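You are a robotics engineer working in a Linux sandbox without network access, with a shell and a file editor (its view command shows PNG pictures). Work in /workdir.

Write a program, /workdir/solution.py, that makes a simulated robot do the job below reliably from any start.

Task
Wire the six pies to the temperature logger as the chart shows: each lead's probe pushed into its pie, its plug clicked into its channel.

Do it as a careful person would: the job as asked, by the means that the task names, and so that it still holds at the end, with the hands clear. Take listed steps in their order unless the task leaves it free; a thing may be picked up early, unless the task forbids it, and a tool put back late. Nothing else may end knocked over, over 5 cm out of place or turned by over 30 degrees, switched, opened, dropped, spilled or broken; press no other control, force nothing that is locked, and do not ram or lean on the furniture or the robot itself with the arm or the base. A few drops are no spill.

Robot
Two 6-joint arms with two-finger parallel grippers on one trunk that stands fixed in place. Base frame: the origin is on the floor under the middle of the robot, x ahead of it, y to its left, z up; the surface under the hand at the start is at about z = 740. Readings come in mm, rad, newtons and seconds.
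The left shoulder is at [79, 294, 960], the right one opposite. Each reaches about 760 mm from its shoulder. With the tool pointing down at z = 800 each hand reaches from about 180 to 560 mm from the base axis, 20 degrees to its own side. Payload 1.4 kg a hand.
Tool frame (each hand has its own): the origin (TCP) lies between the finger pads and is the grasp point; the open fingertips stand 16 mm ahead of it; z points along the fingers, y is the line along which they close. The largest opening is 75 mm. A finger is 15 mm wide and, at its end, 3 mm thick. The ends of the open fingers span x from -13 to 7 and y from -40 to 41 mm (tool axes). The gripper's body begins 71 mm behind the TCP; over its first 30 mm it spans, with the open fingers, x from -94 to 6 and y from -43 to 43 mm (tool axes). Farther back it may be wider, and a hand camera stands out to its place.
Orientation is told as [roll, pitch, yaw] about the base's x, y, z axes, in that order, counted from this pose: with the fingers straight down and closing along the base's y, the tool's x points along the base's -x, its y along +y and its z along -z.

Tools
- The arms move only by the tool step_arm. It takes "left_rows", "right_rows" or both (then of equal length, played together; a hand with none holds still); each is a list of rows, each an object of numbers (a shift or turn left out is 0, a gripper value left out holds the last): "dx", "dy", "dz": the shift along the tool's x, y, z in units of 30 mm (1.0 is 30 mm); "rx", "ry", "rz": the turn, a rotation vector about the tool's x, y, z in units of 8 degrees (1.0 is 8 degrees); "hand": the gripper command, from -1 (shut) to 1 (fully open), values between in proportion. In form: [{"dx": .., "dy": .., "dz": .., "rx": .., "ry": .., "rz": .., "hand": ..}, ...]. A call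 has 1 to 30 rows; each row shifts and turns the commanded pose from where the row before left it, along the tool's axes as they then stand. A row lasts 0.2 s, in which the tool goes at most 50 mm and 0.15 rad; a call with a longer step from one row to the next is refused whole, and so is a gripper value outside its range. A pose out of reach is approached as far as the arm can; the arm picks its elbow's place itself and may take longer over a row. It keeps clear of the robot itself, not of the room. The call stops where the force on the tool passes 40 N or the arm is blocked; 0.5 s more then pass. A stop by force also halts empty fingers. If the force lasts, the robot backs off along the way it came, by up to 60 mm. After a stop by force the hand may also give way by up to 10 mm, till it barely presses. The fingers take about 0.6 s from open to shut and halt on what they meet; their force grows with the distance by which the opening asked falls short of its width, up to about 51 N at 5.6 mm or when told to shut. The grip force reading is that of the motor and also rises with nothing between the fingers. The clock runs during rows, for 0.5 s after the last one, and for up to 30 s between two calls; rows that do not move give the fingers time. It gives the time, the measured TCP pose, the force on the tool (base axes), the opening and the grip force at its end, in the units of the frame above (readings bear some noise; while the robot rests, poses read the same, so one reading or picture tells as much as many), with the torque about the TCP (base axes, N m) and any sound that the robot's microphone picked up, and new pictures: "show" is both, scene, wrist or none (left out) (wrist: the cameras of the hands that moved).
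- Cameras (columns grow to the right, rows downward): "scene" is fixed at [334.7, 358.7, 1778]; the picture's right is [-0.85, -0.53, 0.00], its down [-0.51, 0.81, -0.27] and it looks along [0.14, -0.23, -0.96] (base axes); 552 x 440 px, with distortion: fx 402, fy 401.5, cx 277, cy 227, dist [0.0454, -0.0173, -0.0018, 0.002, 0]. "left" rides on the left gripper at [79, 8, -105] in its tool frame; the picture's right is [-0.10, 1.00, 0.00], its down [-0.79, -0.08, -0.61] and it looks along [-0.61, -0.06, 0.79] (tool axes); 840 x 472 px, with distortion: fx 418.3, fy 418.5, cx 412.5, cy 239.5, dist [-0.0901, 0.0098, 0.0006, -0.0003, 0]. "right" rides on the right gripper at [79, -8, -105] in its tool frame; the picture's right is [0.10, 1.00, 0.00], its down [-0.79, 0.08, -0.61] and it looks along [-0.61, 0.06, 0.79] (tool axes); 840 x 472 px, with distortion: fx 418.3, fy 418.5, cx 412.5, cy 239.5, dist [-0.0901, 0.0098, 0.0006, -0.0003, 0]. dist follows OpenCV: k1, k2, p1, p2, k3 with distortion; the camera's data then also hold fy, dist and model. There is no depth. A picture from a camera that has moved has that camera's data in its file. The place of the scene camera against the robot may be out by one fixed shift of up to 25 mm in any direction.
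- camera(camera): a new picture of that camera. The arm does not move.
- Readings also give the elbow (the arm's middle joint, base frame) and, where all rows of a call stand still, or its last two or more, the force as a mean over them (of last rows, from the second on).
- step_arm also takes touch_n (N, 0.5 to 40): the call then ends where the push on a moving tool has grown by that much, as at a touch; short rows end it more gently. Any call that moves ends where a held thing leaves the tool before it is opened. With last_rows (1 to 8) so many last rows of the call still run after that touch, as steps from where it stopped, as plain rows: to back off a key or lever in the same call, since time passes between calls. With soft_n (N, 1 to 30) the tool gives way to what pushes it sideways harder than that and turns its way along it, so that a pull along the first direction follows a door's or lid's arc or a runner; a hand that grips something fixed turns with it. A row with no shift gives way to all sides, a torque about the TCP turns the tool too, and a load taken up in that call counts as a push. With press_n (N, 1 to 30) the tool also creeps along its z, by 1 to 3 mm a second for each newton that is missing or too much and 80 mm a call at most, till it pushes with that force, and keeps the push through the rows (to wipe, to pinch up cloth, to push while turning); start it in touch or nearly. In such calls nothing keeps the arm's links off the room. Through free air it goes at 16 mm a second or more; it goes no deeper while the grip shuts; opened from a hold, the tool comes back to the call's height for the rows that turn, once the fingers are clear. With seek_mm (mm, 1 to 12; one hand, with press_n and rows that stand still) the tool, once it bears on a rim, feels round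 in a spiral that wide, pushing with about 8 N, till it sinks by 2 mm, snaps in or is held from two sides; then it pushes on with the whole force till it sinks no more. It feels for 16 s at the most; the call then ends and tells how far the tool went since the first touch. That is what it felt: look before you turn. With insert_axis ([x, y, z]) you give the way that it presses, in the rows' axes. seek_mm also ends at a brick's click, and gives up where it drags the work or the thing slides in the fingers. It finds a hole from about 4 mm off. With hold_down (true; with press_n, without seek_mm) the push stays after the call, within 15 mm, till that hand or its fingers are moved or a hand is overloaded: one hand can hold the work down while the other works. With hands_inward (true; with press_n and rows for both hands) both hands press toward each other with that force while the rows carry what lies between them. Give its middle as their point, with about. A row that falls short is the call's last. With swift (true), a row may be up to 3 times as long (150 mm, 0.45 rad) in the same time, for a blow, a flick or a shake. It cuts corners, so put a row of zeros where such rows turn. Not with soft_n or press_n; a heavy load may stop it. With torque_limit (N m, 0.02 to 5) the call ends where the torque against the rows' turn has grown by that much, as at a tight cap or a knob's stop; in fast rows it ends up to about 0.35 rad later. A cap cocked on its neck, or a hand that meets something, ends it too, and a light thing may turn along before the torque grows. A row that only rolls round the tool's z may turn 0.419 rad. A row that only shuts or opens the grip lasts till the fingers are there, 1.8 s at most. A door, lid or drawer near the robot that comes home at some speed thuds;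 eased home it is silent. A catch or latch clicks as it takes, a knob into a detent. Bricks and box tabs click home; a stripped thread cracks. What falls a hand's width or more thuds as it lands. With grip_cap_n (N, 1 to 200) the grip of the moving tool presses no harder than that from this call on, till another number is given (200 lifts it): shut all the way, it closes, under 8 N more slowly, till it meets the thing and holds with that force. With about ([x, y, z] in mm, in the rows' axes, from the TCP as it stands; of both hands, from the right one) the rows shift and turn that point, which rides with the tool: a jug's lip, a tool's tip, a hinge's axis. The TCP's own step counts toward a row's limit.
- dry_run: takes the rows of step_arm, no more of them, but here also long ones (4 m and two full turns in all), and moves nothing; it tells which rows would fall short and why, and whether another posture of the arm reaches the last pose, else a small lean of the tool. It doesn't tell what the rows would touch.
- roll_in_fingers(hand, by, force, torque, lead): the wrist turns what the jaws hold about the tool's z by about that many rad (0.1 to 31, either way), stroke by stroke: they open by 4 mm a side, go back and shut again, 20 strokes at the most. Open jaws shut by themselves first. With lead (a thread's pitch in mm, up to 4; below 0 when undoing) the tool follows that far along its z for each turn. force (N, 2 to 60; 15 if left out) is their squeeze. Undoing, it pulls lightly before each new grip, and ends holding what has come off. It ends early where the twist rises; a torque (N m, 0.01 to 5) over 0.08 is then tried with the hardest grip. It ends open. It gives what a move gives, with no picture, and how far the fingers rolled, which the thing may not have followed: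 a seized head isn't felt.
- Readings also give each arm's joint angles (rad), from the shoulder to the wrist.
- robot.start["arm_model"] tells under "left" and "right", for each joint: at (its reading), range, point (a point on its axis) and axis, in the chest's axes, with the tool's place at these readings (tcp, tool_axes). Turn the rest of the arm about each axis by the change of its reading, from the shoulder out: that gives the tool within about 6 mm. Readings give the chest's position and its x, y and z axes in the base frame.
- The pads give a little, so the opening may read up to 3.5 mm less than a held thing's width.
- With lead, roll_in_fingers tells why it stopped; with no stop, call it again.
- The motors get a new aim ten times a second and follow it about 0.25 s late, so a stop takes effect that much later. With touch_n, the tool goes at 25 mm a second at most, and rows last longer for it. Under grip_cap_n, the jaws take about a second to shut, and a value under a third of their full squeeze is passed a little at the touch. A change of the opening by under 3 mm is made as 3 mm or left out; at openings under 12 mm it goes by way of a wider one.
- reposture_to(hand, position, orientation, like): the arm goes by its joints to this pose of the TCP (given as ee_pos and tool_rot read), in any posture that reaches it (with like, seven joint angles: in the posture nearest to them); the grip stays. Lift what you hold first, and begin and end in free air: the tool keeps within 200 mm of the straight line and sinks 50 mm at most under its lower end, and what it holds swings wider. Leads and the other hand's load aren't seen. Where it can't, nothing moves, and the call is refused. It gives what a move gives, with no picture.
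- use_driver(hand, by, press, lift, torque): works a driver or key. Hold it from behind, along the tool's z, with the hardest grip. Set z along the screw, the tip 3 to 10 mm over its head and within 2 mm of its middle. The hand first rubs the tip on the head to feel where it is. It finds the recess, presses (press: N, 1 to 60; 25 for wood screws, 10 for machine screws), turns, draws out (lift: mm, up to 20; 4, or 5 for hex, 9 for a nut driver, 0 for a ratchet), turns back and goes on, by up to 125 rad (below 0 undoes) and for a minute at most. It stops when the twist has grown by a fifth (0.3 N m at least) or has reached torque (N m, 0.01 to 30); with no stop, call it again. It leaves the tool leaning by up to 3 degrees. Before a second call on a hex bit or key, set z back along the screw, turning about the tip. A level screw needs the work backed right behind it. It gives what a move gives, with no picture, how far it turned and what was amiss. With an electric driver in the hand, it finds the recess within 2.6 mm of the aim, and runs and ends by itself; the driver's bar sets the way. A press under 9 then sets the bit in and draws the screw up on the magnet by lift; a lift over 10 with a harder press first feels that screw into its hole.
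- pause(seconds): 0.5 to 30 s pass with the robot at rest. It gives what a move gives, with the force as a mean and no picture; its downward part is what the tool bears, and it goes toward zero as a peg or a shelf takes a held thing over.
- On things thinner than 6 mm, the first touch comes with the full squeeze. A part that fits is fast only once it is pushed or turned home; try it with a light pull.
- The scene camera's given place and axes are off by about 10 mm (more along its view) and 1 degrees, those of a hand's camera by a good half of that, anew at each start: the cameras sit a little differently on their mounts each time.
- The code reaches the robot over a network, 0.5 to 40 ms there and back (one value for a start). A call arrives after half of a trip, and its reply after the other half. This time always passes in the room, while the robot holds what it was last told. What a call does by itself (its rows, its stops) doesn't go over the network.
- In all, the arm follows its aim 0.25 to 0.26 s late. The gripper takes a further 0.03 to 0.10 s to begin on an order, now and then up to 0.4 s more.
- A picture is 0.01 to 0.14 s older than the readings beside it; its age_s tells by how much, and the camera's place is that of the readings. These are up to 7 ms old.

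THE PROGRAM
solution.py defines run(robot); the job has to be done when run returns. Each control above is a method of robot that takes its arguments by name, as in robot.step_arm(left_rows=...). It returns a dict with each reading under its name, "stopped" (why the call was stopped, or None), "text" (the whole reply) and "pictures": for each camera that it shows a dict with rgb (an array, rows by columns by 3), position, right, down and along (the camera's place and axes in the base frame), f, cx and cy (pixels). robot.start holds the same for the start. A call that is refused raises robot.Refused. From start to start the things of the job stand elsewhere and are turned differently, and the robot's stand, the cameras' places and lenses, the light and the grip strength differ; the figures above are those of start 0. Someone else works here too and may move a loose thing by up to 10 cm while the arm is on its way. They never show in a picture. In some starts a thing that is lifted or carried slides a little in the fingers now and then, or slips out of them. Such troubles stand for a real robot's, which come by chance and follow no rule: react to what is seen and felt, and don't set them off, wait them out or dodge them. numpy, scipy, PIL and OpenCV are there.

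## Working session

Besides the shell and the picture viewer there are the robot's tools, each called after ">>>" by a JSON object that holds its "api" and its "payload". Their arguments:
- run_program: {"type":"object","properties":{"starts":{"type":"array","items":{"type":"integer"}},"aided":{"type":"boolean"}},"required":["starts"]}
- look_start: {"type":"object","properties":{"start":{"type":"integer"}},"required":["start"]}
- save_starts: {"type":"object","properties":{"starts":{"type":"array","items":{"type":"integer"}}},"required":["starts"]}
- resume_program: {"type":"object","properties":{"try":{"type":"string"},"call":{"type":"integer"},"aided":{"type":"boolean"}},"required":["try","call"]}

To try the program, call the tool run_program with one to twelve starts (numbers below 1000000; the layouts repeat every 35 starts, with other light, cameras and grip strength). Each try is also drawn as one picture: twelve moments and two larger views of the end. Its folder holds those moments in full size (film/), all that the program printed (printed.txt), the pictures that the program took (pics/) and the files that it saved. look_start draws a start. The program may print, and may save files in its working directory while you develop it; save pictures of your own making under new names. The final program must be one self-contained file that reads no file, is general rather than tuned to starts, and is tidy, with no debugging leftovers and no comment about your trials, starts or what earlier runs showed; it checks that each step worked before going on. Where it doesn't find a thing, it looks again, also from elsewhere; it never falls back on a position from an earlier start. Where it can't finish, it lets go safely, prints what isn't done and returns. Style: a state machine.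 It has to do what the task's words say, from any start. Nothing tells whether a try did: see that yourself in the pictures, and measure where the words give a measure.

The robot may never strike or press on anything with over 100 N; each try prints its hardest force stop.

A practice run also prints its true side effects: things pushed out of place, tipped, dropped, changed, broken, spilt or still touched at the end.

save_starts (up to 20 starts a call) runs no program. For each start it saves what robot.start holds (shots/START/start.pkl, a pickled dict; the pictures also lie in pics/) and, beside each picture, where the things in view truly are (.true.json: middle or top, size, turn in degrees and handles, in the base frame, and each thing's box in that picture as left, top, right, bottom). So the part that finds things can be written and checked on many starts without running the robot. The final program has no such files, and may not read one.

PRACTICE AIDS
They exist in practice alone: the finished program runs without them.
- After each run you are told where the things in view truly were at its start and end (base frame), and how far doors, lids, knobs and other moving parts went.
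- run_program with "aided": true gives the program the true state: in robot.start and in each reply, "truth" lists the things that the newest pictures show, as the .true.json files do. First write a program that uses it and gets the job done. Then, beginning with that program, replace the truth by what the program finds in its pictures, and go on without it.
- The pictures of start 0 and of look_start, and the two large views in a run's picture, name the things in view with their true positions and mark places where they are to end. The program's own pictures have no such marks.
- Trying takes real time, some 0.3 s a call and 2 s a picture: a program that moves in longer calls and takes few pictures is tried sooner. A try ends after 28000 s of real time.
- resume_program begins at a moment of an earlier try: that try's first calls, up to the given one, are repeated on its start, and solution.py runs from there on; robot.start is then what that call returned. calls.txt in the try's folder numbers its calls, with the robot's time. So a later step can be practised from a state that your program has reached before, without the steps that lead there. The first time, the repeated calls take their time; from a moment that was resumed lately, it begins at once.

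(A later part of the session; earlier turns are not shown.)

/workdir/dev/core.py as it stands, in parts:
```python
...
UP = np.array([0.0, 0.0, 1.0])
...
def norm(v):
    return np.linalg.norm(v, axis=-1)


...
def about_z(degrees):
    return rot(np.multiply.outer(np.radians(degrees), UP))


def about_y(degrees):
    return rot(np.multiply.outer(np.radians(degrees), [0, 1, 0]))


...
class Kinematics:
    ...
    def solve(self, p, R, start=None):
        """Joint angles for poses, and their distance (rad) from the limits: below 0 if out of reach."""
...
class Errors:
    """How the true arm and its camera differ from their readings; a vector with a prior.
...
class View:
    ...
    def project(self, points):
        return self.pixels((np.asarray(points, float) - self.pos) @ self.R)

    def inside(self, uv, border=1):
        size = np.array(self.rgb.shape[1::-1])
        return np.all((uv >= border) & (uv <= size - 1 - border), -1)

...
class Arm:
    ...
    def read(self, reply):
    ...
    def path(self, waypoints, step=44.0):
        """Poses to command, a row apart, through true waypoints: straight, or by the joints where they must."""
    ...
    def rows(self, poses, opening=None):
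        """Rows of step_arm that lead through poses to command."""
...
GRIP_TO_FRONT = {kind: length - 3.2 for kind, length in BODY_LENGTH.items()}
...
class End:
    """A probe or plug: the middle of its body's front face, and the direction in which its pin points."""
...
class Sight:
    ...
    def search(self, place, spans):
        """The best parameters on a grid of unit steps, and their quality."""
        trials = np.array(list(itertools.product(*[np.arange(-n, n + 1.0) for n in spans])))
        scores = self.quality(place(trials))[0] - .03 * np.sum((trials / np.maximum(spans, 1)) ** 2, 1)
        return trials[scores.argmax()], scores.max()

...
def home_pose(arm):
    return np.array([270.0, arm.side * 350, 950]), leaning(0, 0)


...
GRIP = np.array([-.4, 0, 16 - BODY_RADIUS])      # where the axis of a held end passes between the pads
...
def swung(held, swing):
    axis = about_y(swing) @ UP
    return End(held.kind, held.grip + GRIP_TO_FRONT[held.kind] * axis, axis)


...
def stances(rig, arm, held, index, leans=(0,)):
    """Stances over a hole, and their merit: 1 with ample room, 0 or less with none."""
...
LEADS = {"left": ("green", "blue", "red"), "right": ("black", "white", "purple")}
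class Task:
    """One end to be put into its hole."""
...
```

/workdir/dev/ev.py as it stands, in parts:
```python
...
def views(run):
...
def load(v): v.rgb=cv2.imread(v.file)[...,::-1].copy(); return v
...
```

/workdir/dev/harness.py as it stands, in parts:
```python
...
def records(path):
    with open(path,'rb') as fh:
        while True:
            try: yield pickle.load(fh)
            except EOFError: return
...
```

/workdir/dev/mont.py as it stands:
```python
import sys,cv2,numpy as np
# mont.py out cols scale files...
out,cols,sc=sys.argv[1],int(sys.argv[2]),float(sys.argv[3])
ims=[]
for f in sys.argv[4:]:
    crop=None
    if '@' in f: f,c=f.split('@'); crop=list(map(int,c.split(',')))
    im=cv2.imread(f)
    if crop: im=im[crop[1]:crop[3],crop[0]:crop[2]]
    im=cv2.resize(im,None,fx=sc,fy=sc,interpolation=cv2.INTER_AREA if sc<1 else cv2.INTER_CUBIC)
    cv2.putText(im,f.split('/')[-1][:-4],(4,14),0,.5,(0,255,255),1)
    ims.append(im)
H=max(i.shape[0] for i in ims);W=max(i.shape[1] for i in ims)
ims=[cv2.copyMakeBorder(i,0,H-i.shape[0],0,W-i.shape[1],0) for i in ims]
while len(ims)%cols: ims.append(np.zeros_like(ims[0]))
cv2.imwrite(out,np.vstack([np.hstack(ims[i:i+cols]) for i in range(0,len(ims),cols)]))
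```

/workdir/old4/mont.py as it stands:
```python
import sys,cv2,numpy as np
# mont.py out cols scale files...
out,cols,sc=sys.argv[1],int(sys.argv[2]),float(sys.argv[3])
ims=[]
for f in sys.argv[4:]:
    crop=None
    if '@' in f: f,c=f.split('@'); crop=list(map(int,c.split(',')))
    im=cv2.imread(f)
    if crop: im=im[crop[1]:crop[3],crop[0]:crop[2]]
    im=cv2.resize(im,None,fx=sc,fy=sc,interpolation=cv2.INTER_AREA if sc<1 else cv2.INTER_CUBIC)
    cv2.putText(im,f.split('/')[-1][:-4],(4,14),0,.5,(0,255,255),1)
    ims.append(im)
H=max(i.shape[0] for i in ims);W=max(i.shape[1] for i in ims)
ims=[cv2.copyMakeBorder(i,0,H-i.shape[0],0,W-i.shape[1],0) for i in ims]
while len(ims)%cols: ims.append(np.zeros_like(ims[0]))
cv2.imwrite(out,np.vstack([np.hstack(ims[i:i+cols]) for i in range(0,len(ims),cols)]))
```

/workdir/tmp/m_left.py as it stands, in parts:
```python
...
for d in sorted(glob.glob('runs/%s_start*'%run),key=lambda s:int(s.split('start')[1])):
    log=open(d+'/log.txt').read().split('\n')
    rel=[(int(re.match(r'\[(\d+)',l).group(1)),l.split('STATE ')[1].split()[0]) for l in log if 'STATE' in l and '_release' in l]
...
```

View /workdir/tmp/m1.png

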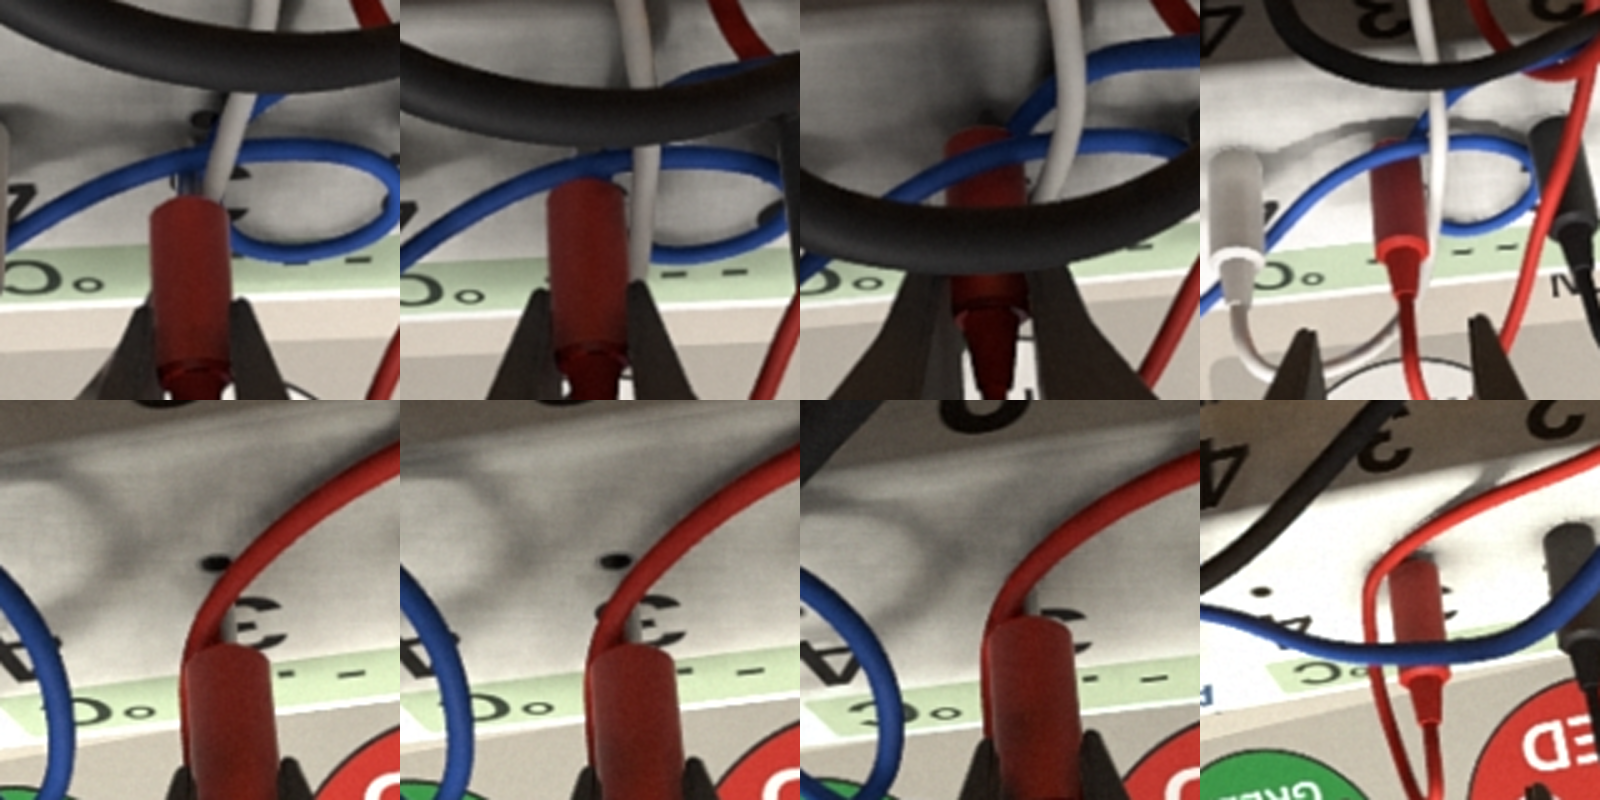

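```bash
cd /workdir; awk '$1>=1016 && $1<=1026' runs/031_start93/trace.txt | cut -c1-170; awk '$1>=682 && $1<=711' runs/031_start95/trace.txt | grep -v dry_run | cut -c1-150; python3 - <<'E'
import sys; sys.path.insert(0,'dev')
from ev import *
for run in ('031_start95',):
    last={}
    for v in views(run):
        for t in v.truth or []:
            if t['name'].endswith('plug') and 800<t['centre'][2]<812 and last.get(t['name'])!=t['centre'][2]:
                last[t['name']]=t['centre'][2]; print(v.n,v.tag,t['name'],t['centre'],t['tilt'],t.get('foot_top_z'))
E
grep -i -v "^ *$" runs/031_start95/printed.txt | head
```

```text
1016 894.0 step_arm {'left_rows': 2} [455.4, 77.6, 827.1] F[1.8, -0.8, 5.9] w10.4 g51.2 stops so far: 3, the hardest at 41 N
1017 895.2 step_arm {'left_rows': 1, 'grip_cap_n': 3} [455.5, 77.8, 826.9] F[2.5, -0.7, 4.7] w11.1 g6.1 stops so far: 3, the hardest at 41 N
1018 896.4 step_arm {'left_rows': 1, 'grip_cap_n': 200} [455.4, 77.8, 826.8] F[1.0, 0.8, 5.9] w10.4 g51.3 stops so far: 3, the hardest at 41 N
1019 896.4 camera {'camera': 'left'}
1020 897.4 step_arm {'left_rows': 2} [455.5, 77.8, 826.9] F[-1.2, 1.9, 3.6] w10.4 g51.4 stops so far: 3, the hardest at 41 N
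1021 898.1 step_arm {'left_rows': 1, 'grip_cap_n': 200} [455.5, 77.8, 826.9] F[-1.0, 2.9, 3.7] w10.4 g50.8 stops so far: 3, the hardest at 41 N
1022 899.2 step_arm {'left_rows': 3} [455.7, 77.8, 827.5] F[1.9, 1.6, -5.5] w10.4 g50.7 stops so far: 3, the hardest at 41 N
1023 900.1 step_arm {'left_rows': 2} [455.5, 78.0, 826.8] F[-1.0, 2.6, 3.6] w10.4 g51.1 stops so far: 3, the hardest at 41 N
1024 901.7 step_arm {'left_rows': 2} [456.3, 78.5, 827.5] F[0.5, 0.5, 0.5] w21.4 g0.0 stops so far: 3, the hardest at 41 N
1025 902.6 step_arm {'left_rows': 2} [442.6, 80.6, 832.0] F[3.4, -1.1, -2.6] w21.4 g0.0 stops so far: 3, the hardest at 41 N
1026 904.0 step_arm {'left_rows': 4} [401.1, 76.7, 893.8] F[0.6, -0.9, -1.4] w21.4 g0.1 stops so far: 3, the hardest at 41 N
682 625.1 step_arm {'left_rows': 3} [414.1, 14.9, 813.2] F[-3.3, 1.5, 33.5] w10.3 g57.0
684 626.3 step_arm {'left_rows': 3} [413.7, 15.0, 812.3] F[-2.7, 1.0, 36.8] w10.3 g57.2
686 627.9 step_arm {'left_rows': 5} [417.6, 10.4, 820.4] F[-4.2, 2.4, 24.4] w10.3 g57.3
688 629.2 step_arm {'left_rows': 4} [419.8, 8.3, 824.6] F[-2.1, 3.0, 4.4] w10.3 g56.4
689 630.2 step_arm {'left_rows': 2} [420.9, 9.0, 825.8] F[-0.7, 1.1, 3.4] w10.3 g56.9
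690 630.9 step_arm {'left_rows': 1, 'grip_cap_n': 3} [420.9, 9.1, 825.8] F[0.1, 0.9, 2.0] w11.1 g7.0
691 632.1 step_arm {'left_rows': 1, 'grip_cap_n': 200} [420.9, 9.0, 825.8] F[-1.7, 0.0, 1.7] w10.3 g57.7
693 633.5 step_arm {'left_rows': 4} [419.6, 10.0, 823.1] F[-2.0, 1.0, 14.5] w10.3 g57.5
695 634.7 step_arm {'left_rows': 3} [418.3, 10.8, 822.0] F[-2.0, 1.5, 16.3] w10.3 g57.1
697 635.8 step_arm {'left_rows': 3} [416.9, 11.3, 820.2] F[-2.8, 2.2, 21.6] w10.3 g56.9
699 637.0 step_arm {'left_rows': 3} [413.7, 12.7, 814.3] F[-2.2, 0.7, 24.9] w10.3 g57.0
701 638.1 step_arm {'left_rows': 3} [414.3, 14.2, 813.0] F[-2.2, 2.7, 31.2] w10.3 g57.5
703 639.3 step_arm {'left_rows': 3} [414.2, 14.3, 811.7] F[-6.7, 3.5, 35.3] w10.3 g57.1 heard: snap
705 640.2 step_arm {'left_rows': 3} [421.4, 9.2, 824.3] F[-2.0, 1.3, 3.2] w10.3 g56.8 stops so far: 1, the hardest at 40 N stopped in row 2 (left hand
707 641.3 step_arm {'left_rows': 3} [421.3, 9.3, 823.4] F[-1.9, 1.4, 7.5] w10.3 g56.6 stops so far: 1, the hardest at 40 N
708 642.3 step_arm {'left_rows': 2} [421.4, 8.7, 824.5] F[-3.1, 2.5, 2.2] w10.3 g56.6 stops so far: 1, the hardest at 40 N
709 643.4 step_arm {'left_rows': 2} [419.7, 10.9, 817.6] F[-2.0, 1.8, 1.1] w22.4 g0.1 stops so far: 1, the hardest at 40 N
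710 644.4 step_arm {'left_rows': 2} [399.2, 16.2, 823.8] F[1.8, -2.0, -1.3] w22.4 g0.2 stops so far: 1, the hardest at 40 N
711 645.9 step_arm {'left_rows': 5} [343.0, 25.1, 895.0] F[1.6, -1.3, -0.9] w22.4 g0.0 stops so far: 1, the hardest at 40 N
213 black_plug_release black plug [425.0, 44.0, 807.0] 0 [781.0, 833.0]
292 green_plug_release green plug [426.0, 80.0, 807.0] 0 [781.0, 833.0]
519 blue_plug_release blue plug [420.0, -63.0, 807.0] 1 [781.0, 833.0]
712 red_plug_release red plug [423.0, 9.0, 809.0] 1 [783.0, 835.0]
870 white_plug_release white plug [421.0, -28.0, 807.0] 1 [781.0, 833.0]
all six pies are wired
```

```bash
cd /workdir; cat > dev/t45.py <<'E'
import sys; sys.path.insert(0,'dev')
from ev import *
run,kind=sys.argv[1:3]
cols=('black','white','purple','green','blue','red'); rows={c:[] for c in cols}
for d in sorted(glob.glob(f'runs/{run}_start*'),key=lambda s:int(s.split('start')[1])):
    log=open(d+'/log.txt').read().split('\n'); fs=sorted(glob.glob(d+'/dbg/*_touch.png'))
    for c in cols:
        n=[int(l[1:].split()[0]) for l in log if f'STATE {c}_{kind}_push' in l]
        im=np.zeros((150,150,3),np.uint8)
        if n:
            f=[f for f in fs if int(f.split('/')[-1][:4])<=n[0]][-1]
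            im=cv2.resize(cv2.imread(f)[60:380,100:420],(150,150),interpolation=cv2.INTER_AREA)
        cv2.putText(im,d.split('start')[1],(2,12),0,.42,(0,0,255),1); rows[c].append(im)
cv2.imwrite('tmp/m1.png',np.vstack([np.hstack(rows[c]) for c in cols]))
E
python3 dev/t45.py 031 plug
```

```text
(no output)
```

View /workdir/tmp/m1.png

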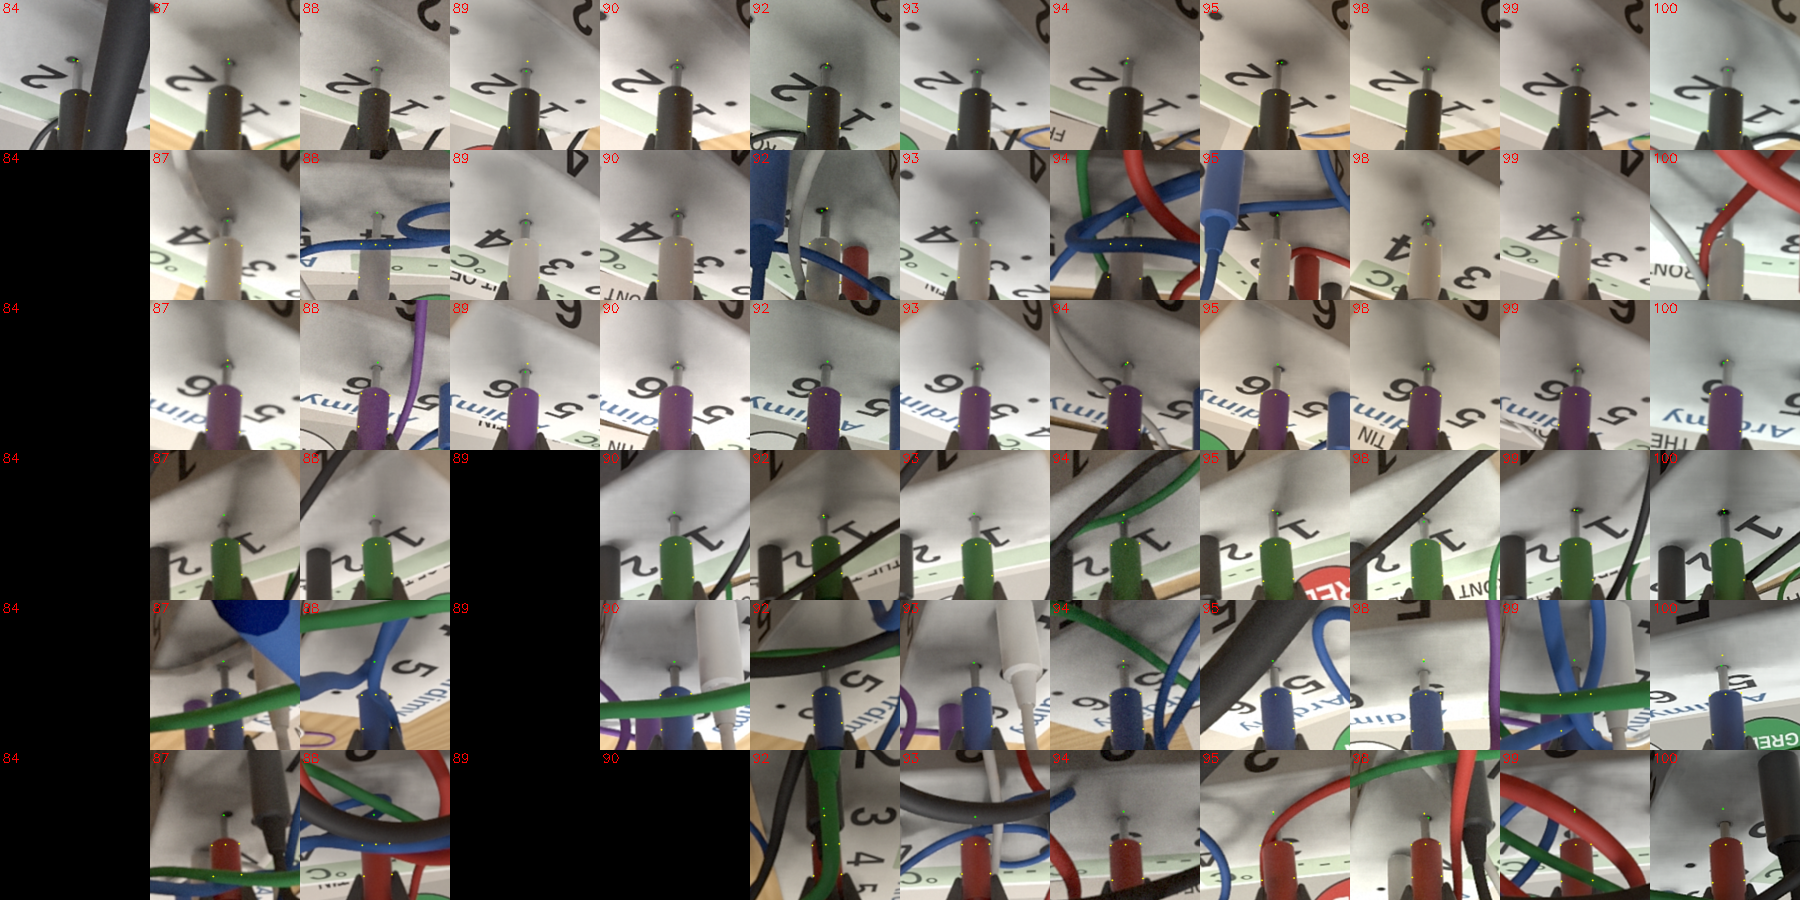

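```bash
cd /workdir; for s in 92 94 98 99; do echo == $s; grep "TROUBLE\|MOVED" runs/031_start$s/log.txt | cut -c1-150; done; grep -n -B22 "TROUBLE.*no room to push" runs/031_start92/log.txt | grep -v "nudge\|in hand\|holes" | cut -c1-160 | head -50
```

```text
== 92
[459 400] TROUBLE the left arm has no room to push
[1189 1012] TROUBLE the right arm has no room to push
== 94
[75 71] TROUBLE stopped in row 2 (right hand): the force on the tool passed its limit at 40 N (the readings are from after the stop); the commanded po
[899 840] TROUBLE the white probe does not find its hole
== 98
[777 704] TROUBLE the blue plug is not found
[806 732] TROUBLE the blue plug is not found
== 99
[239 230] TROUBLE the white probe is not found
[278 274] TROUBLE the white probe is not found
[394 384] TROUBLE the white plug is not in the fingers
300-[416 372] stance [-48.7   0. ] merit 1.00
302-[419 374] STATE blue_probe_enter cpu21
307-[425 379] touch 0 miss -5.5 -1.4 seen True depth 0.4 by reading [-4.1 -1.   0.4] [ 0.9 -1.1  3.8]
309-[430 386] touch 1 miss 2.9 -0.5 seen True depth 3.0 by reading [ 2.4 -0.3  3.3] [ 1.5 -2.2  1.5]
310-[432 388] stir 7.6 [-0.1 -0.5 -4.6] [ 1.5 -1.4  1.2]
311-[434 389] sink 12.1 [ 0.8 -2.   3.9]
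312-[436 390] caught 2.8 [2.3 1.6 0.8] [-1.3 -2.3  1.6]
313-[438 391] caught 5.2 [-1.6 -1.8  0.7] [ 2.6  1.8 -0.7]
314-[440 392] STATE blue_probe_push cpu22
315-[442 393] press 8 depth 12.4 [-0.8 -0.3 -0.6] [-0.3 -1.8  8.2] None False
316-[444 394] press 12 depth 13.1 [-1.6  0.  -1.3] [-0.2 -1.2 11.7] None False
317-[446 396] press 16 depth 14.6 [-2.7  1.5 -2.8] [ 0.  -0.9 17.7] None False
318-[448 397] press 20 depth 17.0 [-4.6  3.4 -5.1] [-0.3 -0.8 19.1] None False
319-[450 398] press 24 depth 21.1 [-5.7  4.9 -9.4] [ 0.9 -0.9 23.6] None False
320-[452 399] press 28 depth 22.4 [ -6.5   4.8 -10.7] [ 0.9  0.6 28.5] None False
321-[454 400] press 32 depth 41.2 [ -5.9   4.4 -29.5] [ 3.8 -5.2 19.9] None True
322:[459 400] TROUBLE the left arm has no room to push
--
844-[1144 987] touch 1 miss 2.1 -0.2 seen True depth 2.6 by reading [ 1.1 -1.   1.8] [ 1.8  1.4 -0.1]
845-[1146 990] stir 4.3 [ 0.5  0.  -1.7] [-1.6  1.   0. ]
846-[1148 991] sink 6.8 [2.5 1.3 1.2]
847-[1150 992] caught 1.9 [-0.5  2.1  0.4] [ 0.1 -2.8 -2.8]
848-[1152 993] caught 4.2 [ 1.5 -1.7  0.2] [-1.1  2.4 -1.3]
849-[1154 994] STATE purple_probe_push cpu54
850-[1156 995] press 8 depth 7.3 [-0.6  0.  -1.3] [2.1 0.4 6.8] None False
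851-[1158 996] press 12 depth 7.8 [-1.1 -0.4 -1.8] [ 1.5  1.2 10.4] None False
852-[1160 998] press 16 depth 8.8 [-2.3 -1.2 -2.9] [ 1.2  1.8 16.9] None False
853-[1162 999] press 20 depth 13.6 [-5.9 -2.5 -7.6] [ 2.1  1.3 19.1] None False
854-[1164 1000] press 24 depth 14.4 [-6.2 -2.4 -8.5] [-2.5 -1.4 28.1] None False
855-[1166 1001] press 28 depth 15.2 [-7.1 -2.1 -9.3] [-3.  -2.5 30.3] None False
856-[1168 1001] wrist 0.85
857-[1169 1002] RESYNC right stopped in row 2 (right hand): the force on the tool passed its limit at 41 N (the readings are from after the stop); the commanded
858-[1169 1002] press 32 depth 7.3 [ 0.6  0.6 -1.1] [-3.4 -4.1  7.4] stopped in row 2 (right hand): the force on the tool passed its limit at 41 N (the readings
859-[1171 1003] press 4 depth 8.4 [ 0.8  0.9 -2.3] [1.2 1.  2.2] None False
860-[1176 1007] press 8 depth 9.8 [-1.3  0.5 -1.3] [-0.6 -1.6 11.7] None False
861-[1178 1008] press 12 depth 10.5 [-1.5  0.2 -2. ] [-2.3 -1.6 16.7] None False
862-[1180 1009] press 16 depth 13.8 [-4.  -0.9 -5.5] [-0.3 -0.4 20.1] None False
863-[1182 1010] press 20 depth 16.5 [-7.  -1.8 -8.3] [-3.6 -1.6 25.6] None False
864-[1184 1012] press 24 depth 28.0 [ -7.   -0.3 -20. ] [ 6.   3.3 12.3] None False
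865:[1189 1012] TROUBLE the right arm has no room to push
```

```bash
cd /workdir; sed -n 866,935p runs/031_start92/log.txt | grep "STATE\|press\|touch" | cut -c1-110 | head -32; awk '$1>=68 && $1<=76' runs/031_start94/trace.txt | cut -c1-130;  awk '/^\[(7[0-5]) /' runs/031_start94/log.txt | cut -c1-130 | head -12
```

```text
[1189 1012] STATE purple_probe_recover cpu54 [303.0, -305.0, 830.0] 92
[1207 1033] STATE purple_probe_retreat cpu54
[1217 1044] STATE choose cpu55 [309.0, -297.0, 746.0] 90
[1217 1044] STATE purple_probe_seek cpu55
[1221 1046] STATE purple_probe_approach cpu56 [309.0, -297.0, 746.0] 90
[1224 1048] STATE purple_probe_pick cpu56
[1233 1056] STATE purple_probe_swing cpu57
[1251 1078] STATE purple_probe_hover cpu58
[1259 1084] STATE purple_probe_enter cpu58
[1265 1088] touch 0 miss -9.1 1.5 seen True depth -1.7 by reading [-6.1  1.8 -1.7] [-0.8 -0.3  1.8]
[1270 1095] touch 1 miss 6.6 -1.0 seen True depth 4.9 by reading [ 2.8 -1.6  3.1] [1.4 1.2 0.9]
68 66.4 step_arm {'right_rows': 3} [349.6, -251.9, 768.7] F[1.3, 0.7, -1.4] w18.1 g0.0
69 66.4 camera {'camera': 'right'}
70 67.5 step_arm {'right_rows': 2} [352.5, -248.8, 763.0] F[-0.8, -0.4, 0.3] w18.1 g0.0
71 68.4 step_arm {'right_rows': 2} [353.4, -249.1, 756.7] F[0.2, 0.5, 0.5] w18.1 g0.1
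72 69.4 step_arm {'right_rows': 2} [353.5, -248.1, 755.8] F[-2.1, -1.1, 5.1] w18.1 g0.0
73 69.4 camera {'camera': 'right'}
74 70.4 step_arm {'right_rows': 1, 'grip_cap_n': 200} [354.5, -248.4, 756.2] F[-0.6, -0.9, 2.9] w10.4 g50.0
75 71.3 step_arm {'right_rows': 6} [353.9, -249.5, 756.5] F[-0.3, -0.8, 0.2] w10.4 g49.8 stops so far: 1, the hardest at 40 N stop
76 71.3 camera {'camera': 'right'}
[70 68] nudge right asked 7.3 left [ 0.4 -0.1 -0.2] F [-0.8 -0.4  0.3]
[71 68] nudge right asked 6.2 left [0.  0.6 0.1] F [0.2 0.5 0.5]
[72 69] nudge right asked 6.0 left [ 0.6 -0.  -5. ] F [-2.1 -1.1  5.1]
[73 69] refit [-2.3  1.3  1.2] 27.2 q0.62 seen0.98
[73 69] at table [1.4 1.9 0.6] table 741.2 lifted 0.0
[74 70] gripped 10.4
[75 71] RESYNC right stopped in row 2 (right hand): the force on the tool passed its limit at 40 N (the readings are from after th
[75 71] TROUBLE stopped in row 2 (right hand): the force on the tool passed its limit at 40 N (the readings are from after the sto
[75 71] STATE black_probe_recover cpu6 [330.0, -259.0, 746.0] 90
```

```bash
cd /workdir; awk '/^\[(7[56][0-9]|77[0-7]) /' runs/031_start98/log.txt | grep "ends\|choose" | cut -c1-150 | head -8; awk '/^\[(21[3-9]|22[0-9]) /' runs/031_start99/log.txt | grep "ends\|choose" | cut -c1-190 | head -8; python3 - <<'E'
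import sys; sys.path.insert(0,'dev')
from ev import *
tiles=[]
for run,name,lo,hi in (('031_start98','blue plug',750,777),('031_start99','white probe',213,239)):
    c=[v for v in views(run) if lo<v.n<=hi and 'seek' in v.tag]; k=0
    for v in c:
        t=[t for t in v.truth if t['name']==name]
        if not t: continue
        t=t[0]; load(v); uv=v.project(np.array(t['centre'])).astype(int)
        if not v.inside(uv,20) or k>=4: continue
        k+=1; print(v.n,t['centre'],t['tilt'],t['yaw'],v.tin)
        im=cv2.copyMakeBorder(v.rgb[...,::-1],100,100,100,100,0)[uv[1]+20:uv[1]+180,uv[0]+20:uv[0]+180]
        tiles.append(cv2.resize(im,None,fx=2,fy=2,interpolation=cv2.INTER_CUBIC))
while len(tiles)<8: tiles.append(tiles[0]*0)
cv2.imwrite('tmp/m1.png',np.vstack([np.hstack(tiles[:4]),np.hstack(tiles[4:])]))
E
```

```text
[759 687] STATE choose cpu38 [367.0, 159.0, 798.0] 1
[761 688] ends blue
[763 690] ends blue
[765 691] ends blue
[767 692] ends blue
[769 695] ends blue
[771 697] ends blue
[773 699] ends blue
[213 199] STATE choose cpu11 [425.0, 71.0, 807.0] 0
[215 201] ends white
[217 202] ends white
[219 205] ends white | plug [ 236.9 -255.7  745.9] -21 q0.57 s0.88 l0.21 f1.00 True | plug [ 227.5 -293.2  745.9] -31 q0.37 s0.76 l0.34 f0.95 False
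[221 207] ends white | plug [ 237.6 -255.1  745.9] -22 q0.62 s1.01 l0.36 f1.00 True | plug [ 220.2 -288.7  745.9] -20 q0.54 s0.91 l0.42 f0.90 True
[223 209] ends white | plug [ 606.5 -208.   745.9] 4 q0.38 s0.75 l0.34 f0.65 False
[225 212] ends white | plug [ 609.9 -205.6  745.9] 10 q0.34 s0.69 l0.30 f0.65 False
[227 215] ends white | probe [ 235.9 -256.9  745.9] -23 q0.63 s1.01 l0.34 f1.00 True | plug [ 219.4 -289.6  745.9] -24 q0.59 s0.99 l0.45 f0.99 True
761 [331.0, 190.0, 746.0] 90 -86.0 [312.6  88.    1.8]
763 [331.0, 190.0, 746.0] 90 -86.0 [312.6  88.    1.8]
765 [331.0, 190.0, 746.0] 90 -86.0 [312.6  88.    1.8]
767 [331.0, 190.0, 746.0] 90 -86.0 [312.6  88.    1.8]
219 [215.0, -252.0, 746.0] 90 -113.0 [294.   21.6  -0.5]
221 [215.0, -252.0, 746.0] 90 -113.0 [294.   21.6  -0.5]
227 [215.0, -252.0, 746.0] 90 -113.0 [294.   21.6  -0.5]
229 [215.0, -252.0, 746.0] 90 -113.0 [294.   21.6  -0.5]
```

View /workdir/tmp/m1.png

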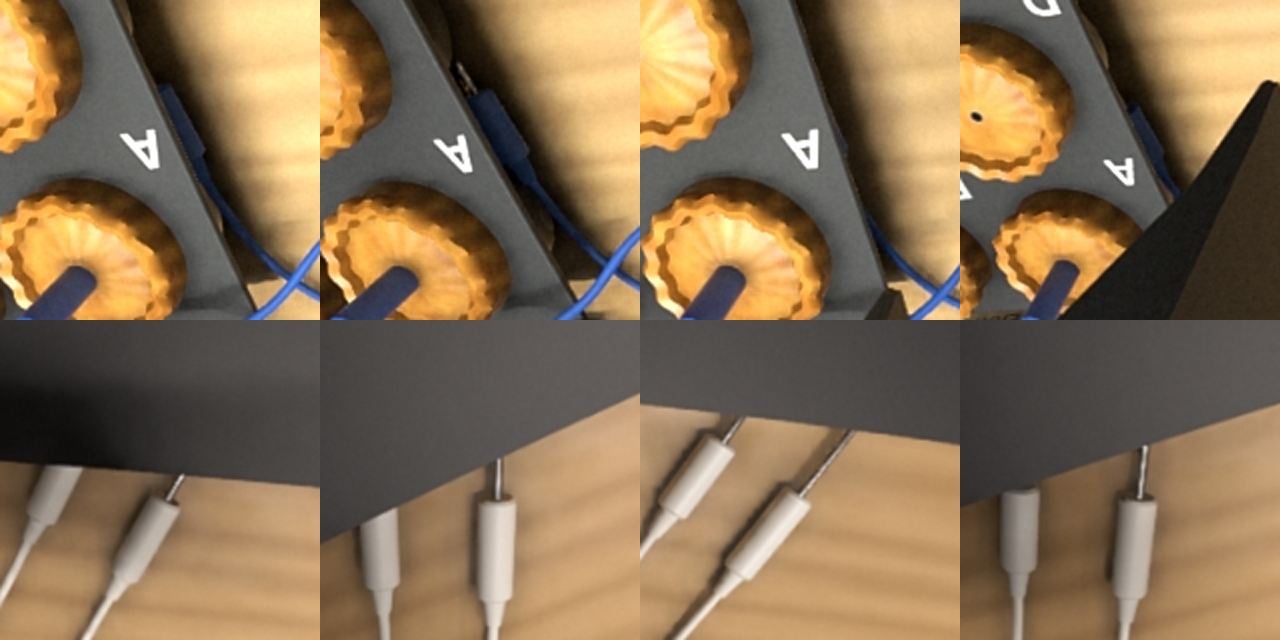

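```bash
cd /workdir; python3 - <<'E'
import sys; sys.path.insert(0,'dev')
from ev import *
last={}
for v in views('031_start98'):
    for t in v.truth or []:
        n=t['name']
        if n in('blue plug','blue probe') and v.n<760 and (n not in last or norm(np.array(t['centre'])-last[n])>15):
            last[n]=np.array(t['centre']); print(v.n,v.tag,n,t['centre'],t['yaw'])
import re,collections
S=collections.defaultdict(list)
for f in glob.glob('runs/03[01]_start*/log.txt')+glob.glob('runs/027_start*/log.txt'):
    L=open(f).read().split('\n')
    for a,b in zip(L,L[1:]):
        m=re.search(r'STATE (\w+)_(\w+)_swing',b)
        if m and 'needle' in a: S[m.group(2)].append((float(a.split('needle')[1]),m.group(1),f.split('/')[1][-5:]))
for k,v in S.items():
    x=np.array([a[0] for a in v]); print(k,len(v),'nan',np.isnan(x).sum(),np.histogram(x[~np.isnan(x)],np.linspace(0,1,6))[0],[a for a in v if (a[0]>.4 if k=='plug' else a[0]<.6)][:14])
E
```

```text
3 survey blue probe [397.0, 384.0, 746.0] -54.0
3 survey blue plug [425.0, 356.0, 746.0] -60.0
697 blue_probe_pick blue probe [398.0, 380.0, 829.0] -53.0
700 blue_probe_swing blue probe [305.0, 277.0, 916.0] -129.0
700 blue_probe_swing blue plug [330.0, 194.0, 746.0] -72.0
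706 blue_probe_swing blue probe [313.0, 264.0, 904.0] -144.0
718 blue_probe_hover blue probe [367.0, 159.0, 856.0] -142.0
724 blue_probe_enter blue probe [373.0, 157.0, 830.0] -142.0
758 blue_probe_release blue probe [367.0, 159.0, 798.0] -142.0
probe 140 nan 0 [  0   0   0   0 140] []
plug 146 nan 0 [98 10  8 10 20] [(0.79, 'black', 'art90'), (0.7, 'white', 'art90'), (0.94, 'black', 'art94'), (0.97, 'blue', 'art94'), (0.72, 'red', 'art94'), (0.51, 'purple', 'art88'), (1.0, 'black', 'art92'), (0.77, 'red', 'art92'), (1.0, 'white', 'art92'), (1.0, 'blue', 'art93'), (1.0, 'red', 'art93'), (1.0, 'white', 'art99'), (0.7, 'red', 'art99'), (0.75, 'blue', 'art87')]
```

```bash
cd /workdir; cat > dev/t46.py <<'E'
import sys; sys.path.insert(0,'dev')
from ev import *
import collections
R=collections.defaultdict(list)
for run in sys.argv[1:]:
  for d in sorted(glob.glob(f'runs/{run}_start*')):
    first={}; T=collections.defaultdict(dict); order=[]
    for v in H.records(d+'/views.pkl') if 0 else iter(lambda fh=open(d+'/views.pkl','rb'): (pickle.load(fh) if fh.peek(1) else None),None):
        p=v.tag.split('_')
        if len(p)==3 and p[2]=='swing' and (p[0],p[1]) not in order: order.append((p[0],p[1]))
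        for t in v.truth or []:
            n=tuple(t['name'].split())
            if n[-1] in('plug','probe'):
                first.setdefault(n,t)
                if len(p)==3 and p[0]==n[0] and p[1]!=n[1] and n not in order and p[2] in('swing','hover','enter','release'): T[n][p[2]]=(t,v.tin)
                if len(p)==3 and tuple(p[:2])==n and p[2] in('seek',) and any(o[0]==n[0] for o in order) and n not in order: T[n].setdefault('seek',(t,v.tin))
    for n,s in T.items():
        if 'seek' not in s: continue
        side=1 if n[0] in('green','blue','red') else -1
        f=lambda t,tin:((np.array(t['centre'])-[tin[0],tin[1],0])@about_z(tin[2])*[1,side,1])[:2].round().astype(int).tolist()
        tin=s['seek'][1]
        R[n].append((f(*s['seek'])[1],d.split('start')[1],f(first[n],tin),f(*s['swing']) if 'swing' in s else None,f(*s['seek']),round(side*((s['seek'][0]['yaw']+180)%180-90))))
for n,r in R.items():
    r.sort(key=lambda a:a[0]); print(n,len(r),'y at pick',np.percentile([a[0] for a in r],[0,10,50,90]),'start y',np.median([a[2][1] for a in r]))
    for a in r[:3]: print('    ',*a[1:])
E
python3 dev/t46.py 025 027 031
```

```text
('black', 'plug') 34 y at pick [176.  196.  206.5 237.1] start y 230.0
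     93 [-69, 204] [-74, 210] [-48, 176] -34
     45 [-22, 256] [-23, 263] [7, 191] -53
     62 [-69, 225] [-87, 243] [-30, 193] -44
('white', 'plug') 32 y at pick [174.  216.3 263.5 306.7] start y 320.5
     48 [-33, 282] [59, 179] [51, 174] -69
     51 [-65, 242] [-63, 250] [-53, 212] 82
     46 [-62, 219] [-68, 224] [-76, 214] -71
('purple', 'probe') 18 y at pick [167.  204.8 236.  265.2] start y 408.5
     41 [-90, 358] [-93, 353] [46, 167] -32
     7 [-95, 383] [-80, 350] [35, 195] -30
     48 [28, 404] [19, 366] [64, 209] -46
('green', 'probe') 30 y at pick [184.  202.7 237.  271.1] start y 229.0
     100 [28, 201] [-12, 227] [57, 184] -24
     3 [-2, 195] [-2, 205] [28, 192] -28
     47 [-65, 227] [-87, 249] [26, 200] -21
('blue', 'plug') 28 y at pick [101.  184.2 257.  281.6] start y 289.5
     98 [121, 264] [21, 105] [22, 101] 4
     41 [22, 313] [17, 122] [14, 131] 30
     3 [112, 280] [87, 212] [94, 180] -63
('red', 'plug') 27 y at pick [229.  247.  270.  289.4] start y 383.0
     90 [-72, 267] [0, 214] [-11, 229] -82
     100 [139, 436] [93, 339] [62, 241] -18
     47 [-78, 354] [-89, 325] [-50, 244] -59
('white', 'probe') 1 y at pick [147. 147. 147. 147.] start y 274.0
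     99 [-76, 274] [30, 238] [82, 147] 4
```

```bash
cd /workdir; awk '$1>=696 && $1<=700' runs/031_start98/trace.txt | cut -c1-170; python3 - <<'E'
import sys; sys.path.insert(0,'dev')
from ev import *
vs=views('031_start98')
for v in vs:
    if v.n in(685,697,700,718):
        print(v.n,[(t['name'],t['centre'],t.get('corners')) for t in v.truth if t['name'] in('blue lead','blue plug','red lead')])
fs=[v.file for v in vs if v.n in (685,697,700,718)]
import os; os.system('python3 dev/mont.py tmp/m1.png 2 .8 '+' '.join(fs))
E
```

```text
696 630.7 step_arm {'left_rows': 6} [415.8, 401.0, 839.9] F[-4.5, -1.9, -1.5] w10.4 g56.5
697 630.7 camera {'camera': 'left'}
698 635.1 step_arm {'left_rows': 18, 'right_rows': 18} [324.2, 272.1, 933.8] F[1.1, -0.5, 0.5] w10.4 g56.5 [230.0, 189.6, 984.3] F[-0.4, 1.6, 0.4] w0.0 g39.2
699 636.8 step_arm {'right_rows': 6} [302.4, 286.2, 938.3] F[-1.2, -7.6, 0.3] w0.0 g39.7
700 636.8 camera {'camera': 'right'}
685 [('red lead', [528.0, 427.0, 744.0], [[432.0, 449.0, 747.0], [602.0, 390.0, 742.0], [614.0, 425.0, 745.0], [437.0, 467.0, 746.0]]), ('blue lead', [518.0, 443.0, 743.0], [[426.0, 405.0, 746.0], [445.0, 368.0, 746.0], [593.0, 475.0, 742.0], [566.0, 508.0, 742.0]]), ('blue plug', [425.0, 356.0, 746.0], None)]
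697 [('red lead', [529.0, 433.0, 755.0], [[438.0, 462.0, 758.0], [598.0, 386.0, 742.0], [611.0, 416.0, 751.0], [438.0, 473.0, 750.0]]), ('blue lead', [509.0, 433.0, 764.0], [[427.0, 401.0, 829.0], [445.0, 364.0, 749.0], [577.0, 465.0, 749.0], [549.0, 494.0, 742.0]]), ('blue plug', [424.0, 354.0, 747.0], None)]
700 [('red lead', [445.0, 353.0, 751.0], [[402.0, 433.0, 755.0], [451.0, 272.0, 745.0], [490.0, 286.0, 742.0], [429.0, 460.0, 746.0]]), ('blue lead', [395.0, 278.0, 812.0], [[334.0, 260.0, 928.0], [352.0, 201.0, 746.0], [433.0, 296.0, 758.0], [403.0, 341.0, 788.0]]), ('blue plug', [330.0, 194.0, 746.0], None)]
718 [('red lead', [437.0, 337.0, 761.0], [[425.0, 452.0, 746.0], [433.0, 252.0, 767.0], [454.0, 258.0, 745.0], [425.0, 452.0, 746.0]]), ('blue lead', [404.0, 228.0, 825.0], [[366.0, 160.0, 892.0], [388.0, 154.0, 903.0], [429.0, 280.0, 787.0], [407.0, 300.0, 826.0]]), ('blue plug', [333.0, 190.0, 746.0], None)]
```

View /workdir/tmp/m1.png

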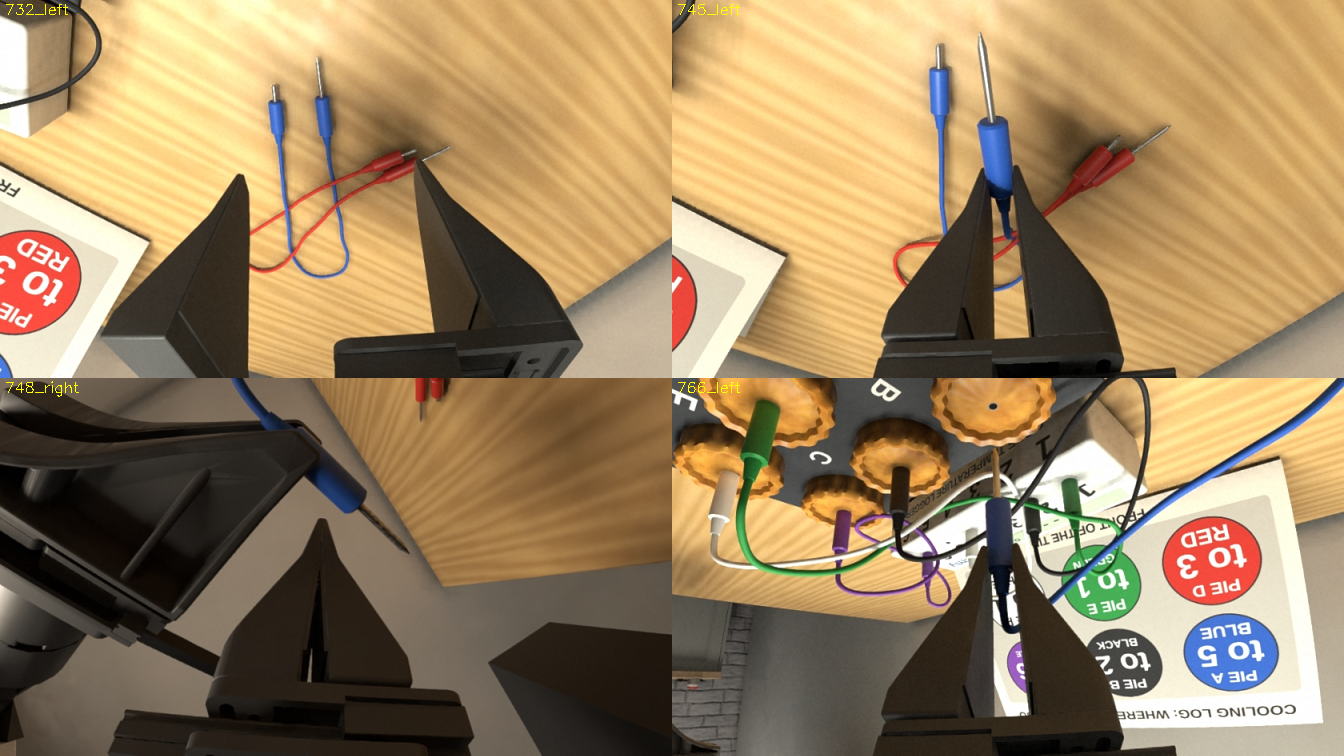

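```bash
cd /workdir; cat > dev/t47.py <<'E'
import sys; sys.path.insert(0,'dev')
from ev import *
import collections
LP=pickle.load(open('tmp/layouts.pkl','rb'))
O=collections.defaultdict(list)
for n in range(35):
    T={}
    for f in glob.glob(f'shots/{n}/pics/*.true.json'):
        for t in json.load(open(f))['things']: T.setdefault(t['name'],t)
    def poly(c):
        P=[p[:2] for p in T[c+' lead']['corners']]
        for k in('plug','probe'):
            if c+' '+k in T: P.append(T[c+' '+k]['centre'][:2])
        return cv2.convexHull(np.float32(P))
    for a,b in(('green','blue'),('blue','red'),('black','white'),('white','purple')):
        ar=cv2.intersectConvexConvex(poly(a),poly(b))[0]
        if ar>150: O[a,b].append((n,int(ar/100)))
for k,v in O.items(): print(k,v)
job=pickle.load(open(glob.glob('runs/031_start90/ck/*_choose.pkl')[1],'rb')); rig=job.rig
H.log=lambda *a:None
for arm in rig.arms: arm.errors=Errors(Errors.MEAN.copy()); arm.q=arm.kin.solve(*home_pose(arm))[0]
def merits(order,n):
    rig.tin,rig.logger=LP[n][:2]; rig.standing=set(); out={}
    for c in order:
        arm=rig.left if c in LEADS['left'] else rig.right
        ts=[Task(arm,c,k) for k in('probe','plug')]
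        if c in('green','purple'): ts=ts[::-1]
        for t in ts:
            ax=about_y(90)@UP; held=End(t.kind,GRIP+GRIP_TO_FRONT[t.kind]*ax,ax)
            out[c[:3]+t.kind[:2]]=stances(rig,arm,swung(held,np.array([28,34,40,46.])[:,None]),t.hole)[1].max(); rig.standing.add(t.hole)
    return out
A='black white purple green red blue'.split()
for n in sorted(LP,key=lambda n:LP[n][0][1]):
    if abs(LP[n][0][1])<25: continue
    cur=('black white purple green blue red' if LP[n][0][1]>0 else 'black green blue red white purple').split()
    a,b=merits(cur,n),merits(A,n)
    print(n,LP[n][0][:2],f"{min(a.values()):.1f}",*[f"{k} {a[k]:.1f}>{b[k]:.1f}" for k in a if abs(a[k]-b[k])>.15 and min(a[k],b[k])<.6])
E
python3 dev/t47.py
```

```text
('green', 'blue') [(1, 14), (6, 11), (13, 12), (27, 6), (34, 17)]
('blue', 'red') [(2, 19), (3, 20), (4, 12), (6, 26), (12, 24), (13, 5), (19, 8), (28, 16), (32, 20)]
('black', 'white') [(11, 2), (13, 12), (16, 35), (21, 3), (23, 7), (28, 2)]
('white', 'purple') [(26, 3), (29, 14)]
30 [377.9 -81.4] 0.8
22 [277.2 -76.1] 0.4
14 [379.4 -72.6] 0.8
24 [338.6 -65.7] 0.9
18 [316.2 -62.5] 0.8
26 [389.5 -50.7] 0.8
16 [328.8 -36.8] 0.8
27 [383.4 -35.2] 0.8
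3 [307.8 -29. ] 0.7
2 [279.8 -27.7] 0.3
9 [389.2  27.9] 0.8
12 [429.8  34.5] 0.9
17 [298.9  35.5] 0.6
21 [389.5  40.6] 0.8
8 [324.4  57.2] 0.8
23 [322.8  67.6] 0.8
1 [316.9  69.9] 0.8
7 [388.7  76.5] 0.8
13 [346.4  85.2] 0.9
28 [312.6  88. ] 0.7
0 [426.7  94.8] 0.3
6 [450.3 102.9] -2.0
34 [381.7 107.7] 0.9
10 [385.9 132.1] -2.0
```

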